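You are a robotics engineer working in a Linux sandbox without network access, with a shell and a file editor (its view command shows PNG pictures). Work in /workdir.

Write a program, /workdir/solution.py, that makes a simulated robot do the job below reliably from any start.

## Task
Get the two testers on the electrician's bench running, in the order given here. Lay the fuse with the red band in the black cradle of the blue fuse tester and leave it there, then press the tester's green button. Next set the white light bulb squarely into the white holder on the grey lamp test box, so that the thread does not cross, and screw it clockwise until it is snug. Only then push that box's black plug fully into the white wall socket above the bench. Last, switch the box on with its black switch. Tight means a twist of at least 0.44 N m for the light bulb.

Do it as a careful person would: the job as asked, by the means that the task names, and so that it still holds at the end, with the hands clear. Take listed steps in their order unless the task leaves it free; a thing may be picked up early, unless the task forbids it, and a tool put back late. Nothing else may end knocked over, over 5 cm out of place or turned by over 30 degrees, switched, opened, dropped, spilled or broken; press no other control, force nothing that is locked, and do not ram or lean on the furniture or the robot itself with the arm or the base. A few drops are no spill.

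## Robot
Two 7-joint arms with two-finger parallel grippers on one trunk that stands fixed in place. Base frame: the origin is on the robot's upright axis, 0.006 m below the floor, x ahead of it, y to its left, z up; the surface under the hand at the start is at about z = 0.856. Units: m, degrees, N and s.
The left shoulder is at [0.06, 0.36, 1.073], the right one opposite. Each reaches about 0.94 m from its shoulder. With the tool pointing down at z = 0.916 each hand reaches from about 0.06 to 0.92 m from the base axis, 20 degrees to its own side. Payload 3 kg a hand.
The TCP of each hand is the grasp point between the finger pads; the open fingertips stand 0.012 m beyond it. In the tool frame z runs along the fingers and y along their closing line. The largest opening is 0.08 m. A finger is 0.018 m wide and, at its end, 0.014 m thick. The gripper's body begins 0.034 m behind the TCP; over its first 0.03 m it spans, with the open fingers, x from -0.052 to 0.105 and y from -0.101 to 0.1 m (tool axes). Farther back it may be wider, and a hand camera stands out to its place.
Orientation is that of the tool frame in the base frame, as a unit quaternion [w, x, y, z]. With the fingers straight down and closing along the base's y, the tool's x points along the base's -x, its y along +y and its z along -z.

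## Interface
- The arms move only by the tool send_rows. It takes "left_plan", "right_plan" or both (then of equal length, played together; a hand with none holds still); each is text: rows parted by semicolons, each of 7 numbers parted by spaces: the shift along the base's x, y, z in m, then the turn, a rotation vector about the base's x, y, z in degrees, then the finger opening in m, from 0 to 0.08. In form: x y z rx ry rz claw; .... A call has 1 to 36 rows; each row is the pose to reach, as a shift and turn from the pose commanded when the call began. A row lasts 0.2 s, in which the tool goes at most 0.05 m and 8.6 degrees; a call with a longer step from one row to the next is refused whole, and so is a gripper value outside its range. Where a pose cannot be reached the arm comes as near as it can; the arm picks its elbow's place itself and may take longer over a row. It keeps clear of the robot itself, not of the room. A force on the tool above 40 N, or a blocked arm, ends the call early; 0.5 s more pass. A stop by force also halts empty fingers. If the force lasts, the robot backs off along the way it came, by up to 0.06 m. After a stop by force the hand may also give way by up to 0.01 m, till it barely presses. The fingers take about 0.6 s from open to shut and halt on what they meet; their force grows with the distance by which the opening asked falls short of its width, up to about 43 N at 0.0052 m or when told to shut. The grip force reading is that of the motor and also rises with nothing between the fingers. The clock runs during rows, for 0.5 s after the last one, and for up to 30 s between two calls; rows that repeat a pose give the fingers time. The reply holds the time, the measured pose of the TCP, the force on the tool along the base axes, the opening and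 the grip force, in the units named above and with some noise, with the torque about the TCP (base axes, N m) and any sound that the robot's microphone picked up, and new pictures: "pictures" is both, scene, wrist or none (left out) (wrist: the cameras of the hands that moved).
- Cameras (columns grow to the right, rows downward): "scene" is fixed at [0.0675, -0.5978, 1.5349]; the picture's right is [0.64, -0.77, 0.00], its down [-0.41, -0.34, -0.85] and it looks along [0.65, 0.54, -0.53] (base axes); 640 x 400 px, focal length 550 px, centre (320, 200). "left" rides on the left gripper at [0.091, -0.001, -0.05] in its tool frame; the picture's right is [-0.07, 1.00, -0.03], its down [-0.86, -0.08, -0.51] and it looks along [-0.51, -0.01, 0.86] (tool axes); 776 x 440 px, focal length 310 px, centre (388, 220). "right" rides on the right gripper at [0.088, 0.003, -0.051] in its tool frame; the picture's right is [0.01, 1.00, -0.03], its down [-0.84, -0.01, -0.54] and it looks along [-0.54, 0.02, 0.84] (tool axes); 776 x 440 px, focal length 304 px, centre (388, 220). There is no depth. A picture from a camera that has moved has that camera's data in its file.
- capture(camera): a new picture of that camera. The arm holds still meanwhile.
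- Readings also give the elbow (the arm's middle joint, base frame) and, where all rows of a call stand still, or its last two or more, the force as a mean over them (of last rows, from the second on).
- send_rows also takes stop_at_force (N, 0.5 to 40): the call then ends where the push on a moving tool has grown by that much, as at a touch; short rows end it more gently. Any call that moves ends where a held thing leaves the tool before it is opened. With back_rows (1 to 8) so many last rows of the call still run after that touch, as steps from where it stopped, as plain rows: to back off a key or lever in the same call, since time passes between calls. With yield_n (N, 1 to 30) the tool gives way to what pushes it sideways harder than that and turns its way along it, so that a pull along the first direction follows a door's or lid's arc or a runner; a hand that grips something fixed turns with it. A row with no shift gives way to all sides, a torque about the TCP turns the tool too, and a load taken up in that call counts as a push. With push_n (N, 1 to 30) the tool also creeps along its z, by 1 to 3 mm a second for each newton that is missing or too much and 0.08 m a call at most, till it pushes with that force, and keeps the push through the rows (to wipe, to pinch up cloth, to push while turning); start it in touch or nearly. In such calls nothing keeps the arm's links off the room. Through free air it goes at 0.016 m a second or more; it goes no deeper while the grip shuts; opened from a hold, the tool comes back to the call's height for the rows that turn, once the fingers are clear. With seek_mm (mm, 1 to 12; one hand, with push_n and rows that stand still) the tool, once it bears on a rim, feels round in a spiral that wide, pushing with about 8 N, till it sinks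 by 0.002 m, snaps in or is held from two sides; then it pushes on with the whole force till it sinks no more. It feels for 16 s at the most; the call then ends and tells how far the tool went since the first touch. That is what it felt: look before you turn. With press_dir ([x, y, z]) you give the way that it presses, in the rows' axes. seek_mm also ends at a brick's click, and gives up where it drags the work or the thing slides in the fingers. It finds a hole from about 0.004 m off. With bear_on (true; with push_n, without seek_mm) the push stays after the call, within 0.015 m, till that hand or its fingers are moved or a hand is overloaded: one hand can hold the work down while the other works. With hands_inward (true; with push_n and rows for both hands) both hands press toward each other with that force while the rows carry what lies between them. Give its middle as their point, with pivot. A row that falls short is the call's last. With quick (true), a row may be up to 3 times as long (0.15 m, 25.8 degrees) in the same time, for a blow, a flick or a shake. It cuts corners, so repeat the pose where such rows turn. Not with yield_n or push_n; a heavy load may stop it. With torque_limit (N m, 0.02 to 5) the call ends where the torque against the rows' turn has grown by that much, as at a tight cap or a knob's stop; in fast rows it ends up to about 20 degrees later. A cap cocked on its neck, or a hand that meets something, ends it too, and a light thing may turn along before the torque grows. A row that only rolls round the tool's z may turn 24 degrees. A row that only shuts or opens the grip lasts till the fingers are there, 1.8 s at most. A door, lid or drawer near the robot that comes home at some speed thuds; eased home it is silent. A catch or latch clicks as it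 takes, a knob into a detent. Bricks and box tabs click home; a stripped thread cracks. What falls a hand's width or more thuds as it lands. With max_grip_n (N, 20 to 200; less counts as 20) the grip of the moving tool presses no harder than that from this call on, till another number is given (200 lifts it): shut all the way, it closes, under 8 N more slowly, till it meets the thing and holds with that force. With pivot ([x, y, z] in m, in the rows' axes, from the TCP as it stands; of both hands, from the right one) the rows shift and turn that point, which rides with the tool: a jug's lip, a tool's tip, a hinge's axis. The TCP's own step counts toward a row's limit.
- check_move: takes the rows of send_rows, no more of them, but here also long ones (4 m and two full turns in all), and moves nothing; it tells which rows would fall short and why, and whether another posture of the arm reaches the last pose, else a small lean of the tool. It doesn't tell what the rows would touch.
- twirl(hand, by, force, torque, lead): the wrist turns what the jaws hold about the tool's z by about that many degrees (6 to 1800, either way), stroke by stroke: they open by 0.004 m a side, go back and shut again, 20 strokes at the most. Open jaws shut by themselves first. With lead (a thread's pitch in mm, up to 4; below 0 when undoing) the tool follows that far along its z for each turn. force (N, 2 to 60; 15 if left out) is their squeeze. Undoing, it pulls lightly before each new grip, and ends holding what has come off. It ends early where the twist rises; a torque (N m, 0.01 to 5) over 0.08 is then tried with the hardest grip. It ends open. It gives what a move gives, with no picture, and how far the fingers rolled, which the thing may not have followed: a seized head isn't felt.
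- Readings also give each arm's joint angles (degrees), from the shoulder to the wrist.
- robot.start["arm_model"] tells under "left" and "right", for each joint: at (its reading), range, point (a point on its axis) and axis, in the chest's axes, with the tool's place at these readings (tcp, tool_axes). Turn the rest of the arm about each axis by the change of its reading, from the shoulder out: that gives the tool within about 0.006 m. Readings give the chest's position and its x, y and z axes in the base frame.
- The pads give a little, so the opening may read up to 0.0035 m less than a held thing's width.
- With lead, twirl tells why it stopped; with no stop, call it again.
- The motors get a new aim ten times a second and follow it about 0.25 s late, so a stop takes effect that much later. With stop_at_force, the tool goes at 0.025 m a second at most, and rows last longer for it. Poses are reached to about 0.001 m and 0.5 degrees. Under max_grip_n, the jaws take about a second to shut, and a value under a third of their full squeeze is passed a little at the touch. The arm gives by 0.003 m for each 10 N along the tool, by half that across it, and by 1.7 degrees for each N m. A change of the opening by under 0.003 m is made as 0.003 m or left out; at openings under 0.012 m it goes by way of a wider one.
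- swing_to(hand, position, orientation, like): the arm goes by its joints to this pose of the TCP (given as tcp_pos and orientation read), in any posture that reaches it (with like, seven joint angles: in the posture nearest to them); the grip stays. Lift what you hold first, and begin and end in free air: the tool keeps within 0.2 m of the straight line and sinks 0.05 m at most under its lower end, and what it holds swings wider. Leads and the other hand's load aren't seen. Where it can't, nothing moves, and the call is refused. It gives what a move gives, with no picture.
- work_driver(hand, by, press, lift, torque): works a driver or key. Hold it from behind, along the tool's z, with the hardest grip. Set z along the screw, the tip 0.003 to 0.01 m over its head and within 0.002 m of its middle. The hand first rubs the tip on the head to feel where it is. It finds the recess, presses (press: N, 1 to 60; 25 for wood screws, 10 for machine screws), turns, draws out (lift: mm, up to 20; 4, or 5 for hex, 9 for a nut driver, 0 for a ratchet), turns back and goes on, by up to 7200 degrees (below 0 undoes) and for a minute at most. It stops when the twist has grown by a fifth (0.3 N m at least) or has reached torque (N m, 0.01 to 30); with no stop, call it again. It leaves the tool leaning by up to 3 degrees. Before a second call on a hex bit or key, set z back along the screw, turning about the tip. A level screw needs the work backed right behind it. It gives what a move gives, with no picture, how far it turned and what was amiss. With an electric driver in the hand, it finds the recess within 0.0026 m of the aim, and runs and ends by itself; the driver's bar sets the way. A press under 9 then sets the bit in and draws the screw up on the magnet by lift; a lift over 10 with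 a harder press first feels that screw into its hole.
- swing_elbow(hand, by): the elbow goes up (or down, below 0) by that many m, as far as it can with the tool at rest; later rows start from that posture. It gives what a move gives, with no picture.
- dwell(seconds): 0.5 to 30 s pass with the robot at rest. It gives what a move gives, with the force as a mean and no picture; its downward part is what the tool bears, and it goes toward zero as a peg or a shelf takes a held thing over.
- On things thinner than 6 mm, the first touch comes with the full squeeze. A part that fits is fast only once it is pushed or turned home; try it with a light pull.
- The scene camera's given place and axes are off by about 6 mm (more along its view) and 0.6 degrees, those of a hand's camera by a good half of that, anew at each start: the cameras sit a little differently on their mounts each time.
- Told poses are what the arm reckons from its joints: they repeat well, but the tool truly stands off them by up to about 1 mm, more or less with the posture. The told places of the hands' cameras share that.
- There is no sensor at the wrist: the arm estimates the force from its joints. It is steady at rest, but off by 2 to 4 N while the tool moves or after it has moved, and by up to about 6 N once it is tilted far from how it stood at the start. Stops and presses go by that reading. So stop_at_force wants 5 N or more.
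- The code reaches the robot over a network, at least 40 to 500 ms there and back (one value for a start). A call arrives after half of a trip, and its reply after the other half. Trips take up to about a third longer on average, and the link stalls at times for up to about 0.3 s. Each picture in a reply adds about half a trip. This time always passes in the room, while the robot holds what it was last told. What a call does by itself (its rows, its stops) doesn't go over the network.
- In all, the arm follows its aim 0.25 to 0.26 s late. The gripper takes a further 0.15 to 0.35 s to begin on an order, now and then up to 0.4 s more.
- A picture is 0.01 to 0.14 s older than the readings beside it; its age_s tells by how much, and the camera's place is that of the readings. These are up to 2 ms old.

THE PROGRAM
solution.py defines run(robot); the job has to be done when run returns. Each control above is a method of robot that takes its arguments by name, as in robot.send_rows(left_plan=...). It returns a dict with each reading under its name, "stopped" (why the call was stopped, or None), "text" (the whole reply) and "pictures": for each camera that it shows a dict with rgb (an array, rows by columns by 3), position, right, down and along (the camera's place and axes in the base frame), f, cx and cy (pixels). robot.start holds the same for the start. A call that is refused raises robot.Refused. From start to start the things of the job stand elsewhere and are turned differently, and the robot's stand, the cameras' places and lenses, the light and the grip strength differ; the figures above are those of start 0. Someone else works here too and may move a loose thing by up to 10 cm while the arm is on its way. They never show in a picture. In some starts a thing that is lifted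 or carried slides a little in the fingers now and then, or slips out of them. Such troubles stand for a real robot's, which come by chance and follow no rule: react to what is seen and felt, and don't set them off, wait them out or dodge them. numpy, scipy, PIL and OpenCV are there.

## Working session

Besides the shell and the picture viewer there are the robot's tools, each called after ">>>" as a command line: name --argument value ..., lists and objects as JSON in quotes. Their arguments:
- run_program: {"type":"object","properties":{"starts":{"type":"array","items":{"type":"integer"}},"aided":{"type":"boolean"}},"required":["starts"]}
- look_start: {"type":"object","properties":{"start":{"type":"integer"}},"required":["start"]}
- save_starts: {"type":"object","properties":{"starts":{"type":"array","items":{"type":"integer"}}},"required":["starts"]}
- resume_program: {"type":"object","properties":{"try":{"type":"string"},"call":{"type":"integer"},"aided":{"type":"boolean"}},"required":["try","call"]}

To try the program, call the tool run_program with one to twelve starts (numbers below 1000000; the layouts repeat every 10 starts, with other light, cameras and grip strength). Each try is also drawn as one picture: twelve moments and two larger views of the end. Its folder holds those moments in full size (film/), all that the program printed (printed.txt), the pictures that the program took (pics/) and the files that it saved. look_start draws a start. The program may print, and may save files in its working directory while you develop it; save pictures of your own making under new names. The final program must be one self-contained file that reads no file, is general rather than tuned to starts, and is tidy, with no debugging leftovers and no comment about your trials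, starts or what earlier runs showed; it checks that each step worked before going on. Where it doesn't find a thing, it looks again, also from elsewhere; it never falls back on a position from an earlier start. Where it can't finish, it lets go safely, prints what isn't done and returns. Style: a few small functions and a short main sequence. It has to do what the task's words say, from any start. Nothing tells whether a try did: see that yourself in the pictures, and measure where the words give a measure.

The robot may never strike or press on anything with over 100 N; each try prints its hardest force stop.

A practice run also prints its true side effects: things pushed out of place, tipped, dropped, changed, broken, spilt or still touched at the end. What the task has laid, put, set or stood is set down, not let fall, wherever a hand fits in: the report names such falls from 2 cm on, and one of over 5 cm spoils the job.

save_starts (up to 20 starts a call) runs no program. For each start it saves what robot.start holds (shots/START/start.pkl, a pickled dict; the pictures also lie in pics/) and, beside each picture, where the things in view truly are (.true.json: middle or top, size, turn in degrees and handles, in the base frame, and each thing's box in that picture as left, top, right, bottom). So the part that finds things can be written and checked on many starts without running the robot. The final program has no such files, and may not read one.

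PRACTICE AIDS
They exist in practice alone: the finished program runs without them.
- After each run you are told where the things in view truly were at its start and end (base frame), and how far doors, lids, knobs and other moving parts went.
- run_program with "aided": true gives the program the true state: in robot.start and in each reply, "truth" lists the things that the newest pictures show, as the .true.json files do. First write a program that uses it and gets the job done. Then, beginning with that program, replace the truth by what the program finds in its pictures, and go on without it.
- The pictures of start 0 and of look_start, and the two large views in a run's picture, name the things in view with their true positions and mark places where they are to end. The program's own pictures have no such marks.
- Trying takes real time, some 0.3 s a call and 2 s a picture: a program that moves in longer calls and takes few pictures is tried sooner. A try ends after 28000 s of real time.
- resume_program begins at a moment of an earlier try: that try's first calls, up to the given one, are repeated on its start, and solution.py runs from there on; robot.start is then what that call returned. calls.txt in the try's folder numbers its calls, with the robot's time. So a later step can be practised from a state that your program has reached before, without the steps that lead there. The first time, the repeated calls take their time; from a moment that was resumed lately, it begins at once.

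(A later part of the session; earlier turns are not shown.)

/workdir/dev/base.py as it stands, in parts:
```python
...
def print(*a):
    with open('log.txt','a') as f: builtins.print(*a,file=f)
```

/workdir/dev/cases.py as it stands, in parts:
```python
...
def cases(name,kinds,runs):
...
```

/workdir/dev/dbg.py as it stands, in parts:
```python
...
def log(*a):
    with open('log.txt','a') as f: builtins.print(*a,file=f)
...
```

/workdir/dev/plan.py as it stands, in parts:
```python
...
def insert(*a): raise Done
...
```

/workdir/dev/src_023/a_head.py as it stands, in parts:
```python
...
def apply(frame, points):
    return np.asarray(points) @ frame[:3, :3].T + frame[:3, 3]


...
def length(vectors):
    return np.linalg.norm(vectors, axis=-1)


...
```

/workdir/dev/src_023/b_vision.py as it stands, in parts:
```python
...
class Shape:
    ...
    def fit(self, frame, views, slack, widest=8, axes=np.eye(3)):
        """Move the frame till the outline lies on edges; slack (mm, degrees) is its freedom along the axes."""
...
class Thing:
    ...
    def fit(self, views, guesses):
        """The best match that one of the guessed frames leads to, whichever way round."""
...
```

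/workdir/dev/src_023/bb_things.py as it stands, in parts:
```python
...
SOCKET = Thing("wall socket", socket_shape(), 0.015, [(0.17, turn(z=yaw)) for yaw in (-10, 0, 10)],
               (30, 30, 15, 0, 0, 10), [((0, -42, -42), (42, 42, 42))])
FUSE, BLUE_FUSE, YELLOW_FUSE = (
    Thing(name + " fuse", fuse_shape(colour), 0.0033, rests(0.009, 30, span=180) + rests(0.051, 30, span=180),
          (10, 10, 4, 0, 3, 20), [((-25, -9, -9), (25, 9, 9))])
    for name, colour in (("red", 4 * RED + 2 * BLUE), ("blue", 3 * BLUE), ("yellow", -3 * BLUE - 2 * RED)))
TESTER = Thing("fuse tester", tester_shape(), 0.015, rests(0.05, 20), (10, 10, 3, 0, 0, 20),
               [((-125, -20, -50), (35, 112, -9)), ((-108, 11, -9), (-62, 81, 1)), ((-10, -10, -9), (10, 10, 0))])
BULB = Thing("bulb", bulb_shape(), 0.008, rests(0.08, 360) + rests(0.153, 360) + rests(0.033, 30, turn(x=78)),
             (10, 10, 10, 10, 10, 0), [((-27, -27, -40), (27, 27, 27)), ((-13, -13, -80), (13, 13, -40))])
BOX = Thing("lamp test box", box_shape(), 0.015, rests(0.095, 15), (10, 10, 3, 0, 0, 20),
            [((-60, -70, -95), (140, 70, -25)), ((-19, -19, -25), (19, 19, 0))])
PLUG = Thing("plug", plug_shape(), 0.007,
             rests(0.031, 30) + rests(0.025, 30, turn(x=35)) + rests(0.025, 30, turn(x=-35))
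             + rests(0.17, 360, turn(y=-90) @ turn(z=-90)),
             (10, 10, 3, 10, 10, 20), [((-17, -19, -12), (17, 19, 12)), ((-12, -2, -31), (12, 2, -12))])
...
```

```bash
cd /workdir; cat > /tmp/t7.py <<'E'
import sys; sys.path.insert(0,'/workdir/dev')
from cases import *
import copy as cp
def variants(c,mode):
    out=[]
    for v in c.views:
        w=cp.copy(v); w.tints=v.tints.copy(); L=w.tints[...,0]
        if mode=='sqrt': w.tints[...,0]=2*np.sqrt(L)
        if mode=='log': w.tints[...,0]=1.15*np.log(L+.15)
        out.append(w)
    return out
for name,T,off in(('plug',PLUG,-.0095),('bulb',BULB,-.0265),('red fuse',FUSE,0),('lamp test box',BOX,None),('fuse tester',TESTER,None),('wall socket',SOCKET,None)):
    CS=list(cases(name,['fit'],['022','023']))
    good=np.array([off is None or length(apply(c.frame,(0,0,off))-c.t['centre'])<.012 for c in CS])
    for mode in('lin','sqrt','log'):
        S=np.array([T.shape.fit(c.frame,variants(c,mode),T.slack).support for c in CS])
        print(name,mode,'true',good.sum(),np.sort(S[good])[:8].round(2),'med %.2f'%np.median(S[good]),'false',np.sort(S[~good])[::-1][:8].round(2))
E
python3 /tmp/t7.py
```

```text
plug lin true 81 [0.36 0.4  0.4  0.4  0.41 0.42 0.45 0.54] med 0.70 false [0.68 0.56 0.56 0.55 0.53 0.53 0.52 0.52]
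plug sqrt true 81 [0.39 0.42 0.44 0.48 0.48 0.49 0.52 0.53] med 0.70 false [0.69 0.56 0.55 0.55 0.54 0.54 0.53 0.53]
plug log true 81 [0.39 0.41 0.46 0.48 0.48 0.49 0.51 0.51] med 0.70 false [0.68 0.56 0.56 0.55 0.55 0.54 0.54 0.54]
bulb lin true 26 [0.54 0.57 0.6  0.61 0.61 0.63 0.64 0.64] med 0.67 false [0.6  0.48 0.44 0.22]
bulb sqrt true 26 [0.55 0.56 0.6  0.61 0.61 0.62 0.63 0.64] med 0.67 false [0.6  0.5  0.45 0.21]
bulb log true 26 [0.56 0.57 0.6  0.61 0.61 0.62 0.63 0.63] med 0.66 false [0.61 0.51 0.44 0.2 ]
red fuse lin true 40 [0.51 0.54 0.55 0.58 0.6  0.6  0.6  0.61] med 0.66 false [0.49 0.38 0.35 0.33 0.31 0.  ]
red fuse sqrt true 40 [0.51 0.54 0.55 0.58 0.59 0.6  0.6  0.61] med 0.66 false [0.4  0.39 0.36 0.34 0.33 0.  ]
red fuse log true 40 [0.52 0.54 0.55 0.58 0.59 0.6  0.61 0.61] med 0.66 false [0.47 0.39 0.36 0.34 0.31 0.  ]
lamp test box lin true 50 [0.44 0.48 0.49 0.52 0.53 0.54 0.55 0.56] med 0.75 false []
lamp test box sqrt true 50 [0.45 0.48 0.5  0.51 0.53 0.53 0.55 0.56] med 0.73 false []
lamp test box log true 50 [0.45 0.48 0.5  0.51 0.53 0.53 0.56 0.56] med 0.72 false []
fuse tester lin true 31 [0.49 0.5  0.5  0.5  0.51 0.51 0.51 0.51] med 0.57 false []
fuse tester sqrt true 31 [0.49 0.49 0.5  0.51 0.51 0.52 0.52 0.52] med 0.57 false []
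fuse tester log true 31 [0.49 0.49 0.49 0.5  0.51 0.51 0.51 0.52] med 0.56 false []
wall socket lin true 30 [0.53 0.61 0.65 0.66 0.66 0.66 0.7  0.7 ] med 0.75 false []
wall socket sqrt true 30 [0.52 0.57 0.63 0.66 0.66 0.66 0.68 0.7 ] med 0.74 false []
wall socket log true 30 [0.5  0.55 0.62 0.65 0.66 0.66 0.66 0.68] med 0.73 false []
```

```bash
cd /workdir && ls dev dev/src && cat dev/src/a_head.py dev/src/b_vision.py
```

```text
dev:
ba.py
base.py
cases.py
common.py
crop.py
dbg.py
dbg2.py
e1.py
e2.py
e3.py
e4.py
e5.py
e6.py
e7.py
e8.py
fits.py
kin.py
layouts.pkl
lg
mk
mont.py
nofuse.py
pics.py
plan.py
pp
replay.py
src
src_017
src_020
src_022
src_023
sub.py
t_find.py
tune1.py
vis.py
why.py
x0.py
x1.py

dev/src:
a_head.py
b_vision.py
bb_things.py
c_arm.py
d_bench.py
e_steps.py
"""Test a fuse, then fit a bulb into the lamp test box, plug the box in and switch it on.

Poses are 4 x 4 matrices in the base frame. Things are found by fitting their outlines
to the hand cameras' pictures; moves are chosen against a simple model of the room.
"""
from collections import namedtuple
from collections.abc import Callable
from contextlib import suppress
from copy import copy
from dataclasses import dataclass
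from functools import cache, partial
from itertools import cycle, islice, product

import cv2
import numpy as np
from scipy import ndimage
from scipy.spatial import ConvexHull
from scipy.spatial.transform import Rotation


class Failed(Exception):
    """An attempt at a step did not work."""


class Blocked(Failed):
    """No clear way was found for a move."""


# ---------------------------------------------------------------- geometry

def pose(place=(0, 0, 0), axes=np.eye(3)):
    matrix = np.eye(4)
    matrix[:3, :3], matrix[:3, 3] = axes, place
    return matrix


def shift(x=0.0, y=0.0, z=0.0):
    return pose((x, y, z))


def turn(x=0.0, y=0.0, z=0.0):
    """A turn by a rotation vector in degrees."""
    return pose(axes=cv2.Rodrigues(np.radians([x, y, z]))[0])


def lean(heading, pitch=0.0, roll=0.0):
    """The tool pointing down, its fingers raised by pitch toward the heading."""
    return turn(z=heading) @ turn(y=180 - pitch) @ turn(z=roll)


def place(frame):
    return frame[..., :3, 3]


def heading(vector):
    return np.degrees(np.arctan2(vector[1], vector[0]))


def apply(frame, points):
    return np.asarray(points) @ frame[:3, :3].T + frame[:3, 3]


def inverse(frame):
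    return pose(-frame[:3, :3].T @ frame[:3, 3], frame[:3, :3].T)


def length(vectors):
    return np.linalg.norm(vectors, axis=-1)


def angle(one, other):
    return np.degrees(np.arctan2(length(np.cross(one, other)), np.dot(one, other)))


def difference(start, end):
    """The shift and the rotation vector (degrees) that lead from start to end."""
    spin = Rotation.from_matrix(end[:3, :3] @ start[:3, :3].T).as_rotvec(degrees=True)
    return place(end) - place(start), spin


def line(poses, step=0.03, degrees=8.0):
    """Closely spaced poses along straight lines through the given ones, the first left out."""
    path = []
    for start, end in zip(poses, poses[1:]):
        move, spin = difference(start, end)
        count = int(max(length(move) / step, length(spin) / degrees)) + 1
        path += [pose(place(start) + part * move, (turn(*part * spin) @ start)[:3, :3])
                 for part in np.arange(1, count + 1) / count]
    return path


def lattice(low, high, spacing=1.0):
    """Points that fill a block, its corners among them."""
    axes = [np.linspace(a, b, int(np.ceil((b - a) / spacing)) + 1) for a, b in zip(low, high)]
    return np.stack(np.meshgrid(*axes), -1).reshape(-1, 3)


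def lathe(profile, sides=24):
    """Points on a body of revolution about z, from (radius, height) pairs."""
    angles = (np.arange(sides) + 0.5) * 2 * np.pi / sides
    return np.array([(r * np.cos(a), r * np.sin(a), z) for r, z in profile for a in angles])


def rounded(low, high, radius):
    """Points on the corners of a block with rounded edges."""
    middle, half = np.add(low, high) / 2, np.subtract(high, low) / 2
    octant = lattice((0, 0, 0), (1, 1, 1), 2)[1:]
    corner = half - radius + radius * octant / length(octant)[:, None]
    return np.vstack([middle + signs * corner for signs in product((-1, 1), repeat=3)])


# ---------------------------------------------------------------- vision

LIGHT, RED, BLUE = np.eye(3)
FINGER_TIP = lattice((-0.009, 0, -0.012), (0.009, 0.014, 0.012))
FINGER_ROOT = lattice((-0.01, 0.008, -0.04), (0.01, 0.026, -0.02))


def fingers(opening, shape):
    one = shape + (0, opening / 2, 0)
    return [one, one * (1, -1, 1)]


class View:
    """A picture as three tints: brightness, red against green, and blue against yellow."""

    def __init__(self, picture, camera):
        self.camera, self.focal = camera, picture["f"]
        self.centre = np.array([picture["cx"], picture["cy"]]) - 0.5
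        red, green, blue = np.moveaxis(picture["rgb"] / np.median(picture["rgb"][::4, ::4], axis=(0, 1)), 2, 0)
        light = (red + green + blue) / 3
        colours = np.dstack([red - green, blue - (red + green) / 2]) / (light[..., None] + 0.15)
        self.tints = np.float32(np.dstack([cv2.GaussianBlur(light, (0, 0), 0.6), cv2.GaussianBlur(colours, (0, 0), 1)]))

    def project(self, points):
        local = apply(inverse(self.camera), points)
        return self.centre + self.focal * local[..., :2] / np.maximum(local[..., 2:], 0.01)

    def sample(self, pixels):
        """The tints at an n x m array of pixels; NaN where nothing is seen."""
        return cv2.remap(self.tints, np.float32(pixels), None, cv2.INTER_LINEAR, borderValue=(np.nan,) * 3)

    def glows(self, middle):
        """Whether the glass round a place is bright and without any shading."""
        light = self.sample(self.project(middle + lathe([(0.014, -0.005), (0.014, 0.012)]))[None])[0] @ LIGHT
        light = light[np.isfinite(light)]
        return len(light) > 20 and light.mean() > 1.3 and light.std() < 0.025 * light.mean()

    def hide(self, points):
        cv2.fillConvexPoly(self.tints, cv2.convexHull(np.int32(self.project(points))), (np.nan,) * 3)


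def part(points, tint, spacing=0.002, bare=lambda normal: True):
    """Samples along the edges of a convex part that stands out from its surround by the tint.

    A sample holds its place, the edge's direction, the normals of the faces on either side
    (zero for a face that isn't bare), the tint and a weight.
    """
    hull, samples = ConvexHull(points), []
    normals = np.array([normal * bare(normal) for normal in hull.equations[:, :3]])
    for face, corner in product(np.flatnonzero(normals.any(1)), range(3)):
        inner, start, end = points[np.roll(hull.simplices[face], -corner)]
        normal, beyond = normals[face], normals[hull.neighbors[face, corner]]
        if normal @ beyond < 0.9999:
            along = (end - start) * np.sign(np.cross(end - start, normal) @ (start - inner))
            count = int(length(along) / spacing) + 1
            samples += [np.r_[start + (end - start) * (n + 0.5) / count, along, normal, beyond, tint,
                              length(along) / spacing / count] for n in range(count)]
    return np.array(samples)


class Match(namedtuple("Match", "evidence support frame")):
    """A fitted frame, with the sum and the share of its outline that lies on edges; true if convincing."""

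    def __bool__(self):
        return bool(self.support > 0.45 and self.evidence > 12)


def best_of(matches):
    return max(matches, key=lambda match: match.evidence)


class Shape:
    """A thing's looks: its parts, and the convex body that hides those behind it (if plain, also those before it)."""

    def __init__(self, body, main, *parts, plain=False):
        self.planes = ConvexHull(body).equations + (0, 0, 0, 0.0005)
        self.main, self.samples, self.plain = main, np.vstack([main, *parts]), plain

    def outline(self, eye, samples):
        """Those samples that show on an outline from a place, and the directions out of it."""
        sight = eye - samples[:, :3]
        front, beyond = (np.einsum("ij,ij->i", samples[:, n:n + 3], sight) > 0 for n in (6, 9))
        samples = samples[front & ~beyond]
        start, end = (points @ self.planes[:, :3].T + self.planes[:, 3] for points in (samples[:, :3], eye))
        crossing = start / (start - end + 1e-12)
        enters = np.where(start > end, crossing, -1 if self.plain else 0).max(1)
        samples = samples[enters >= np.where(start > end, 1, crossing).min(1)]
        outward = np.cross(samples[:, :3] - eye, samples[:, 3:6])
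        return samples, outward / length(outward)[:, None]

    def edges(self, frame, view, reach):
        """Look for edges up to reach pixels beside the outline.

        Gives for each sample: how its outline moves with the six freedoms of the frame,
        the edge's offset, the edge's strength (0 to 1) and the sample's weight.
        """
        camera = inverse(frame) @ view.camera
        samples, outward = self.outline(place(camera), self.samples)
        points, rays = samples[:, :3], samples[:, :3] - place(camera)
        outward /= length(outward @ camera[:3, :2])[:, None]
        motion = outward * (view.focal / (rays @ camera[:3, 2]))[:, None]
        steps = np.arange(-reach - 1.5, reach + 1.6, 0.5)
        pixels = view.project(apply(frame, points))[:, None] + steps[:, None] * (outward @ camera[:3, :2])[:, None]
        profiles = np.sum(view.sample(pixels) * samples[:, None, 12:15], 2)
        seen = np.isfinite(profiles[:, np.abs(steps) <= 2]).all(1)
        drops = profiles[seen, :-4] - profiles[seen, 4:]
        before, drop, after, steps = drops[:, :-2], drops[:, 1:-1], drops[:, 2:], steps[3:-3]
        peaks = np.where((drop > before) & (drop >= after), np.maximum(drop, 0), 0)
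        offsets = steps + np.where(peaks > 0, (after - before) / (8 * drop - 4 * before - 4 * after + 1e-6), 0)
        best = np.arange(len(drop)), np.argmax(np.tanh(peaks / 2) / (1 + (steps / reach) ** 2), 1)
        return np.c_[motion, np.cross(points, motion)][seen], offsets[best], np.minimum(peaks[best], 1), samples[seen, 15]

    def fit(self, frame, views, slack, widest=8, axes=np.eye(3)):
        """Move the frame till the outline lies on edges; slack (mm, degrees) is its freedom along the axes."""
        modes, moved = np.kron(np.eye(2), axes) * np.r_[np.divide(slack[:3], 1000), np.radians(slack[3:])], np.zeros(6)
        for reach in np.geomspace(max(widest, 8), 2, 7).round():
            motion, offsets, strengths, weights = map(
                np.concatenate, zip(*(self.edges(frame, view, reach) for view in views)))
            motion, step = motion @ modes, np.zeros(6)
            for scale in (reach, reach / 2, reach / 3):
                trust = weights * strengths / (1 + ((offsets - motion @ step) / scale) ** 2) ** 2 / 2
                step = np.linalg.solve((motion.T * trust) @ motion + np.eye(6), (motion.T * trust) @ offsets - moved)
            moved, step = moved + step, modes @ step
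            frame = frame @ shift(*step[:3]) @ turn(*np.degrees(step[3:]))
        agreement = weights @ (strengths / (1 + offsets ** 4))
        return Match(agreement - 0.35 * weights.sum(), agreement / (weights.sum() + 10), frame)


@dataclass(eq=False)
class Thing:
    name: str
    shape: Shape
    grain: float  # the step of a search for it
    rests: list  # the heights and turns in which it may lie
    slack: tuple  # how far it may be off such a rest, in mm and degrees
    bulk: list  # the corners of blocks that enclose it, in mm

    def surface(self):
        return balls(np.vstack([lattice(*MM * np.array(corners), 0.03) for corners in self.bulk]))

    def contrast(self, frame, view, offsets):
        """How well the main part stands out from its surround, with the frame shifted by each offset."""
        samples, outward = self.shape.outline(place(inverse(frame) @ view.camera), self.shape.main)
        if len(samples) == 0:
            return np.zeros(len(offsets))
        spread = np.searchsorted(np.cumsum(samples[:, 15]), np.linspace(0, 0.95, 20) * samples[:, 15].sum())
        inside, outside = (view.sample(view.project(offsets[:, None] + apply(frame, probes[spread])))
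                           for probes in (samples[:, :3] + way * self.grain * outward for way in (-1, 1)))
        steps = np.tanh((inside - outside) @ samples[0, 12:15] / 2)
        return np.where(np.isfinite(steps), steps, 0.3).mean(1)

    def guesses(self, views, ground, low, high):
        """The likeliest frames within a rectangle on the ground frame."""
        offsets = lattice((-0.06, -0.06, 0), (0.06, 0.06, 0), self.grain)
        for height, turned in self.rests:
            frames = [ground @ pose(middle) @ turned for middle in lattice((*low, height), (*high, height), 0.115)]
            scores = np.array([sum(self.contrast(frame, view, offsets) for view in views) for frame in frames])
            for tile in np.argsort(-scores.max(1))[:2 + len(frames) // 20]:
                yield pose(offsets[scores[tile].argmax()]) @ frames[tile]

    def fit(self, views, guesses):
        """The best match that one of the guessed frames leads to, whichever way round."""
        matches = []
        for frame in guesses:
            scale = max(view.focal / length(place(frame - view.camera)) for view in views)
            matches.append(self.shape.fit(frame, views, self.slack, 1.5 * self.grain * scale))
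        frames = [match.frame for match in sorted(matches, key=lambda match: -match.evidence)[:4]]
        frames += [frames[0] @ turn(z=yaw) for yaw in (90, 180, 270)]
        return best_of(self.shape.fit(frame, views, self.slack) for frame in frames)

    def fit_in_hand(self, view, tool, grip):
        """The match between the fingers: as it was gripped, unless it clearly has slid or pivoted since."""
        def likelihood(match):
            slide, pivot = difference(tool, match.frame @ grip)
            return match.evidence - 500 * length(slide) - length(pivot) / 4

        fit = partial(self.shape.fit, views=[view], axes=grip[:3, :3])
        changes = product(lattice((-0.007, 0, -0.007), (0.007, 0, 0.007), 0.007), range(-28, 29, 14))
        stayed = fit(tool @ inverse(grip), slack=(1, 0.5, 1, 0, 0.5, 0))
        moved = max((fit(tool @ pose(slide) @ turn(y=pivot) @ inverse(grip), slack=(4, 0.5, 4, 0, 5, 0), widest=20)
                     for slide, pivot in changes), key=likelihood)
        return moved if moved.support > stayed.support + 0.15 else stayed
```

```bash
cd /workdir && cat dev/src/bb_things.py dev/src/c_arm.py
```

```text
# ---------------------------------------------------------------- the things (sizes in mm)

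MM = 0.001
UPRIGHT = np.eye(4)


def rod(radius, start, end, frame=UPRIGHT, sides=24):
    return MM * apply(frame, lathe([(radius, start), (radius, end)], sides))


def slab(low, high):
    return lattice(MM * np.array(low), MM * np.array(high))


def pads_shape():
    profile = ((-8, -5.4), (10.2, -5.4), (10.2, 9), (0, 12), (-8, 11.5))
    pads = fingers(0.08, MM * np.array([(x, y, z) for y in (0, 8.4) for x, z in profile]))
    return Shape(pads[0], *(part(pad, -8 * LIGHT) for pad in pads))


def fuse_shape(colour):
    def side(normal):
        return abs(normal[0]) < 0.5

    band, white, core = (rod(radius, -end, end, turn(y=90), 8) for radius, end in ((9.4, 3.2), (9.1, 14.9), (9, 23)))
    whole = MM * apply(turn(y=90), lathe([(7.8, -25), (9.3, -23), (9.3, 23), (7.8, 25)], 8))
    return Shape(core, part(band, colour, 0.001, side), part(white, 8 * LIGHT, 0.003, side), part(whole, 25 * BLUE, 0.003))


def tester_shape():
    case = MM * rounded((-124, -19, -50), (33, 111, -9), 8)
    brass = (slab((-101.5, y, -5.5), (-68.5, y + 17.7, -5.3)) for y in (17.15, 57.15))
    return Shape(case, part(case, 4 * BLUE, 0.005), part(rod(9, -6, -1, shift(-1.5)), -5 * RED - 2 * BLUE),
                 part(slab((-15, 24, -8), (15, 94.4, -7.8)), 4 * LIGHT),
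                 *(part(contact, 3 * LIGHT - 3 * BLUE) for contact in brass))


def bulb_shape():
    glass = MM * lathe([(14, -55.5), (29.5, -19.9), (30.2, -0.9), (21.5, 18.2), (9.5, 25)])
    return Shape(glass, part(glass, 6 * LIGHT + 12 * BLUE), part(rod(13, -79.5, -55.5), -10 * LIGHT))


def box_shape():
    case = MM * rounded((-60, -70, -95), (140, 70, -25), 6.5)
    return Shape(case, part(case, 30 * BLUE, 0.006), part(rod(20, -25, 0), 10 * LIGHT),
                 part(rod(15.1, -0.2, 0), -6 * LIGHT), part(slab((79.4, -71, -75), (100.6, -70, -45)), -10 * LIGHT))


def plug_shape():
    body, outlet = MM * rounded((-18, -20, -12), (18, 20, 12), 6.4), shift(z=1.8) @ turn(x=90)
    return Shape(body, part(body, -8 * LIGHT), part(rod(5.25, 20, 34.3, outlet), -8 * LIGHT, 0.001),
                 part(rod(3, 34.3, 42, outlet), -8 * LIGHT, bare=lambda normal: abs(normal[1]) < 0.5), plain=True)


def socket_shape():
    plate = slab((0, -41.5, -41.5), (6.9, 41.5, 41.5))
    holes = (rod(2.75, 0, 0.3, shift(y=y, z=-0.4) @ turn(y=90)) for y in (-9.5, 9.5))
    return Shape(plate, part(plate, 8 * LIGHT, 0.004), part(rod(24.1, 0, 0.3, turn(y=90)), 8 * LIGHT, 0.006),
                 *(part(hole, -5 * LIGHT, 0.0006) for hole in holes))


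def rests(height, step, tilt=UPRIGHT, span=360):
    return [(height, turn(z=yaw) @ tilt) for yaw in range(0, span, step)]


PADS = pads_shape()
SOCKET = Thing("wall socket", socket_shape(), 0.015, [(0.17, turn(z=yaw)) for yaw in (-10, 0, 10)],
               (30, 30, 15, 0, 0, 10), [((0, -42, -42), (42, 42, 42))])
FUSE, BLUE_FUSE, YELLOW_FUSE = (
    Thing(name + " fuse", fuse_shape(colour), 0.0033, rests(0.009, 30, span=180) + rests(0.051, 30, span=180),
          (10, 10, 4, 0, 3, 20), [((-25, -9, -9), (25, 9, 9))])
    for name, colour in (("red", 4 * RED + 2 * BLUE), ("blue", 3 * BLUE), ("yellow", -3 * BLUE - 2 * RED)))
TESTER = Thing("fuse tester", tester_shape(), 0.015, rests(0.05, 20), (10, 10, 3, 0, 0, 20),
               [((-125, -20, -50), (35, 112, -9)), ((-108, 11, -9), (-62, 81, 1)), ((-10, -10, -9), (10, 10, 0))])
BULB = Thing("bulb", bulb_shape(), 0.008, rests(0.08, 360) + rests(0.153, 360) + rests(0.033, 30, turn(x=78)),
             (10, 10, 10, 10, 10, 0), [((-27, -27, -40), (27, 27, 27)), ((-13, -13, -80), (13, 13, -40))])
BOX = Thing("lamp test box", box_shape(), 0.015, rests(0.095, 15), (10, 10, 3, 0, 0, 20),
            [((-60, -70, -95), (140, 70, -25)), ((-19, -19, -25), (19, 19, 0))])
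PLUG = Thing("plug", plug_shape(), 0.007,
             rests(0.031, 30) + rests(0.025, 30, turn(x=35)) + rests(0.025, 30, turn(x=-35))
             + rests(0.17, 360, turn(y=-90) @ turn(z=-90)),
             (10, 10, 3, 10, 10, 20), [((-17, -19, -12), (17, 19, 12)), ((-12, -2, -31), (12, 2, -12))])

CRADLE = shift(-0.085, 0.046, 0.001) @ turn(z=90)  # the fuse's place, from the tester's button
HOLDER = shift(z=0.06)  # the bulb's place before it is turned, from the holder's mouth
SWITCH = shift(0.09, -0.07, -0.06)  # the lever's pivot, from the holder's mouth
CORD = (0.15, 0, -0.07)  # where the cord leaves the box, from the holder's mouth
PLUGGED = shift(-0.012) @ turn(y=-90) @ turn(z=-90)  # the plug's place with its cord down, from the socket


# ---------------------------------------------------------------- clearance

def balls(points, radius=0.0):
    return np.insert(np.asarray(points, float), 3, radius, axis=-1)


BOTTOM = np.array([0, 0, 1, -1])  # gives a sphere's lowest height
CAMERA = np.array([0.09, 0, -0.05])
HAND = np.vstack([
    balls(lattice((-0.01, -0.092, -0.1), (0.01, 0.092, -0.044), 0.024), 0.009),
    balls(lattice((-0.052, -0.016, -0.085), (-0.032, 0.016, -0.044))),
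    balls([(0.093, 0, -0.068), (0.06, 0, -0.085)], 0.021),
    balls([(-0.04, -0.04, -0.127), (-0.055, -0.055, -0.127)], 0.028),
    balls([(0, 0, z) for z in np.linspace(-0.265, -0.125, 6)], 0.048)])


def swept(spheres, path):
    """Spheres that ride on the tool, for each pose of a path."""
    path = np.asarray(path)
    return balls(spheres[:, :3] @ path[:, :3, :3].swapaxes(1, 2) + place(path)[:, None], spheres[:, 3])


def hand(opening):
    return np.vstack([HAND, *map(balls, fingers(opening, FINGER_ROOT))])


def clearance(spheres, blocks):
    """The smallest gap between spheres (x, y, z, radius) and blocks (frame, low, high)."""
    frames, low, high = map(np.array, zip(*blocks))
    spheres = spheres.reshape(-1, 4)
    local = frames[:, :3, :3].swapaxes(1, 2) @ (spheres.T[:3] - frames[:, :3, 3:])
    out = np.maximum(low[..., None] - local, local - high[..., None])
    return np.min(np.linalg.norm(np.maximum(out, 0), axis=1) + np.minimum(out.max(1), 0) - spheres[:, 3])


def hand_clearance(path, opening, blocks):
    """The gap that the hand keeps along a path; the fingertips may come closer."""
    tips = balls(np.vstack(fingers(opening, FINGER_TIP)))
    return min(clearance(swept(hand(opening), path), blocks), 4 * clearance(swept(tips, path), blocks))


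# ---------------------------------------------------------------- arms

Option = namedtuple("Option", "cost poses opening", defaults=[0.08])
EASY_POSTURE = np.radians([0, 20, 0, 100, 0, 55, 0])
SEED_POSTURES = EASY_POSTURE + np.radians([50, 20, 80, 20, 160, 40, 170]) * np.random.default_rng(0).uniform(-1, 1, (60, 7))


class Chain:
    """An arm's kinematics, for many postures at once: each is a row of joint angles in radians."""

    def __init__(self, model, chest):
        self.zero = np.radians(model["at"])
        self.low, self.high = np.radians(model["range"]).T
        self.tool = chest @ pose(model["tcp"], np.transpose(model["tool_axes"]))
        self.hinges = [chest @ pose(point, Rotation.align_vectors(axis, (0, 0, 1))[0].as_matrix())
                       for point, axis in zip(model["point"], model["axis"])]
        self.links = [inverse(one) @ other for one, other in zip(self.hinges, self.hinges[1:] + [self.tool])]

    def forward(self, postures):
        """The frames of the seven joints, each with its axis along z, and of the tool."""
        frames = [np.tile(self.hinges[0], (len(postures), 1, 1))]
        for link, change in zip(self.links, np.transpose(postures - self.zero)):
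            spin = np.tile(np.eye(4), (len(postures), 1, 1))
            spin[:, :2, :2] = np.transpose([[np.cos(change), np.sin(change)], [-np.sin(change), np.cos(change)]])
            frames.append(frames[-1] @ spin @ link)
        return np.array(frames)

    def solve(self, goal, postures, rounds=30):
        """Postures near the given ones that reach the goal, and which of them do."""
        for _ in range(rounds):
            frames = self.forward(postures)
            axes, tools = frames[:7, :, :3, 2], frames[7]
            reached = np.abs(goal - tools).max((1, 2)) < 5e-4
            if reached.all():
                break
            error = np.c_[place(goal - tools), np.cross(tools[:, :3, :3], goal[:3, :3], axis=-2).sum(2) / 2]
            motions = np.dstack([np.cross(axes, place(tools - frames[:7])), axes]).swapaxes(0, 1)
            change = (motions @ np.linalg.solve(motions.swapaxes(1, 2) @ motions + 1e-4 * np.eye(6), error[..., None]))
            postures = postures + change[..., 0] / np.maximum(1, np.abs(change).max(1) / 0.4)
            postures = np.clip(postures, self.low + 0.06, self.high - 0.06)
        return postures, reached

    def eased(self, postures):
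        """Postures drawn a little way back from the joints' limits."""
        return 0.7 * postures + 0.3 * np.clip(postures, self.low + 0.45, self.high - 0.45)

    def follow(self, path, firsts):
        """The series of postures that follow a path on from each of the first ones, as far as they can."""
        series = np.array(firsts)[:, None]
        for goal in path:
            if len(series):
                postures, reached = self.solve(goal, self.eased(series[:, -1]), 8)
                smooth = np.abs(postures - series[:, -1]).max(1) < 0.5
                series = np.hstack([series, postures[:, None]])[reached & smooth]
        return series

    def limbs(self, postures):
        """Spheres round the elbow, the forearm and the wrist."""
        elbow, wrist = self.forward(postures)[[3, 5]]
        return np.hstack([balls(np.linspace(place(elbow), place(wrist), 6, axis=1), 0.075),
                          swept(balls([(0, 0, -0.07), (0, 0, 0.07)], 0.055), wrist)])

    def strain(self, postures):
        """A cost that grows near joint limits, near full stretch and with joint travel."""
        slack = np.minimum(postures - self.low, self.high - postures).min(0)
        slack[3] = min(slack[3], postures[:, 3].min() - 0.6)
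        awkward = np.abs(postures - EASY_POSTURE)[:, [0, 2, 4]].mean()
        travel = np.abs(np.diff(postures, axis=0)).sum()
        return 3 * np.maximum(0.3 - slack, 0).sum() + 0.5 * awkward + 0.03 * travel


class Arm:
    """One arm with its gripper and its camera."""

    def __init__(self, robot, side):
        self.robot, self.side = robot, side
        chest = pose(robot.start["chest position"], np.transpose(robot.start["chest axes"]))
        self.chain = Chain(robot.start["arm_model"][side], chest)
        self.random = np.random.default_rng(0)
        self.mount_error = np.eye(4)
        self.opening = 0.08
        self.sounds = ""
        self.load, self.way_back = None, []
        self.read(robot.start, UPRIGHT)

    def read(self, reply, aim):
        """Take over the readings after a move to an aim; tell whether it ran to its end."""
        w, x, y, z = reply[self.side + "_orientation"]
        self.tool = pose(reply[self.side + "_tcp_pos"], Rotation.from_quat([x, y, z, w]).as_matrix())
        self.joints = np.radians(reply[self.side + "_joint angles"])
        self.width = reply[self.side + "_gripper_width"]
        move, spin = difference(self.tool, aim)
        self.aim = self.tool if reply["stopped"] or length(move) > 0.01 or length(spin) > 4 else aim
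        self.sounds += str(reply.get("heard", ""))
        return not reply["stopped"]

    def play(self, path, **limits):
        for first in range(0, len(path), 36):
            goals = path[first:first + 36]
            rows = [np.r_[(*difference(self.aim, goal), self.opening)] for goal in goals]
            plan = "; ".join(" ".join(f"{value:.5f}" for value in row) for row in rows)
            if not self.read(self.robot.send_rows(**{self.side + "_plan": plan}, **limits), goals[-1]):
                return False
        return True

    def move(self, *poses, step=0.03, degrees=7.0):
        """Go through the poses in straight lines."""
        if not self.play(line([self.aim, *poses], step, degrees)):
            raise Failed(f"the {self.side} hand was stopped on its way")

    def feel(self, goal, force, step=0.002):
        """Go slowly toward the goal; tell whether a touch ended the move."""
        return not self.play(line([self.aim, goal], step), stop_at_force=force)

    def grip(self, opening):
        self.opening = opening
        self.play([self.aim] * 4)

    def picture(self):
        picture = self.robot.capture(camera=self.side)["pictures"][self.side]
        told = pose(picture["position"], np.transpose([picture[axis] for axis in ("right", "down", "along")]))
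        return View(picture, self.tool @ self.mount_error @ inverse(self.tool) @ told)

    def look(self):
        """A picture with the fingers blanked out."""
        view = self.picture()
        for finger in fingers(self.width - 0.001, 1.1 * np.vstack([FINGER_TIP, FINGER_ROOT])):
            view.hide(apply(self.tool, finger))
        return view

    def calibrate(self):
        """Correct the camera's place by where it sees the open finger pads."""
        views = [self.picture()]
        match = best_of(PADS.fit(self.tool @ pose(offset), views, (8, 8, 8, 0.5, 0, 0.5), 20)
                        for offset in lattice((-0.004,) * 3, (0.004,) * 3))
        if not match:
            raise Failed(f"the {self.side} camera does not see the fingers")
        self.mount_error = inverse(match.frame) @ self.tool @ self.mount_error

    def body(self, postures):
        """Spheres round the hand and the arm in these postures."""
        spheres = np.vstack([hand(self.width), *map(balls, fingers(self.width, FINGER_TIP))])
        return np.hstack([swept(spheres, self.chain.forward(postures)[7]), self.chain.limbs(postures)])

    def choose(self, options, blocks, from_here=False, margin=0.003, wanted=0.02, patience=25):
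        """The best option that is in reach and keeps the margin from the blocks, with the postures along it."""
        def crowding(gap):
            return 5 * max(0, 1 - gap / wanted) ** 3 if gap > margin else np.inf

        def penalty(option, path):
            return option.cost + crowding(hand_clearance(path, option.opening, blocks))

        def strain(postures):
            return self.chain.strain(postures) + 0.04 * np.abs(postures[0] - self.joints).sum()

        @cache
        def reach(*goal):
            postures, reached = self.chain.solve(np.reshape(goal, (4, 4)), SEED_POSTURES)
            return [joints for joints in postures[reached] if clearance(self.chain.limbs([joints]), blocks) > margin]

        best, best_cost, tried = None, np.inf, 0
        for least, option in sorted(((penalty(o, o.poses), o) for o in options), key=lambda entry: entry[0]):
            if least + 0.4 >= best_cost or best and tried >= patience:
                break
            if not from_here and not all(reach(*option.poses[end].flat) for end in (0, -1)):
                continue
            start, firsts = (self.tool, [self.joints]) if from_here else (option.poses[0], reach(*option.poses[0].flat))
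            path = line([start, *option.poses])
            cost = penalty(option, path)
            tried += cost < best_cost < np.inf
            for postures in sorted(self.chain.follow(path, firsts) if cost < best_cost else [], key=strain):
                if cost + strain(postures) < best_cost:
                    total = cost + strain(postures) + crowding(clearance(self.chain.limbs(postures), blocks) / 2)
                    if total < best_cost:
                        best, best_cost = (option, postures), total
        if best is None:
            raise Blocked(f"the {self.side} hand finds no clear way")
        return best

    def route(self, goal, blocks, height):
        """Postures by which to swing to the goal: close to the blocks or below the height only near the ends."""
        def free(start, end):
            postures = joint_line([start, end], 0.06)
            spheres, away = self.body(postures), rigour * length(place(self.chain.forward(postures)[7]) - tips)
            high = (spheres @ BOTTOM).min(1) > np.min(lows - 0.025 + 0.5 * away, 0, initial=height)
            spheres[..., 3] += np.min(gaps - 0.004 + 0.08 * away, 0, initial=0.025)[:, None]
            return high.all() and clearance(spheres, blocks) > 0

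        ends = [self.joints, goal]
        tips = place(self.chain.forward(ends)[7])[:, None]
        lows = (self.body(ends) @ BOTTOM).min(1, keepdims=True)
        gaps = np.array([[clearance(spheres, blocks)] for spheres in self.body(ends)])
        outward, inward = trees = [[[end]] for end in ends]
        for tree, rigour in zip(cycle(trees), np.geomspace(1, 0.1, 1500)):
            if free(outward[-1][-1], inward[-1][-1]):
                return joint_line(shortcut(outward[-1] + inward[-1][::-1], free), 0.9)
            branch = tree[self.random.integers(len(tree))]
            tree += [branch + [joints] for joints in self.stray(branch[-1]) if free(branch[-1], joints)]
        raise Blocked(f"the {self.side} arm finds no clear way")

    def stray(self, joints):
        """A few random postures between the given one and the free space before the trunk."""
        tool = self.chain.forward([joints])[7, 0]
        aside = (self.random.uniform((0.3, -0.5, 1.0), (0.5, 0.4, 1.4)) - place(tool)) * self.random.random(3) ** 2
        tool = pose(aside) @ tool @ turn(*self.random.normal(0, 8, 3))
        postures, reached = self.chain.solve(tool, self.chain.eased(self.random.normal(joints, 0.4, (3, 7))))
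        return postures[reached]

    def swing(self, postures):
        for joints, tool in zip(postures, self.chain.forward(postures)[7]):
            x, y, z, w = Rotation.from_matrix(tool[:3, :3]).as_quat().tolist()
            if not self.read(self.robot.swing_to(hand=self.side, position=place(tool).tolist(),
                                                 orientation=[w, x, y, z], like=np.degrees(joints).tolist()), tool):
                raise Failed(f"the {self.side} arm was stopped on its way")


def joint_line(stops, step):
    """Postures at most a step apart through the given ones, the first left out."""
    return [joints for start, end in zip(stops, stops[1:])
            for joints in np.linspace(start, end, int(np.abs(end - start).max() / step) + 2)[1:]]


def shortcut(stops, free):
    """The stops without those that can be skipped."""
    last = next((n for n in range(len(stops) - 1, 1, -1) if free(stops[0], stops[n])), 1)
    return stops[:1] + shortcut(stops[last:], free) if stops else []
```

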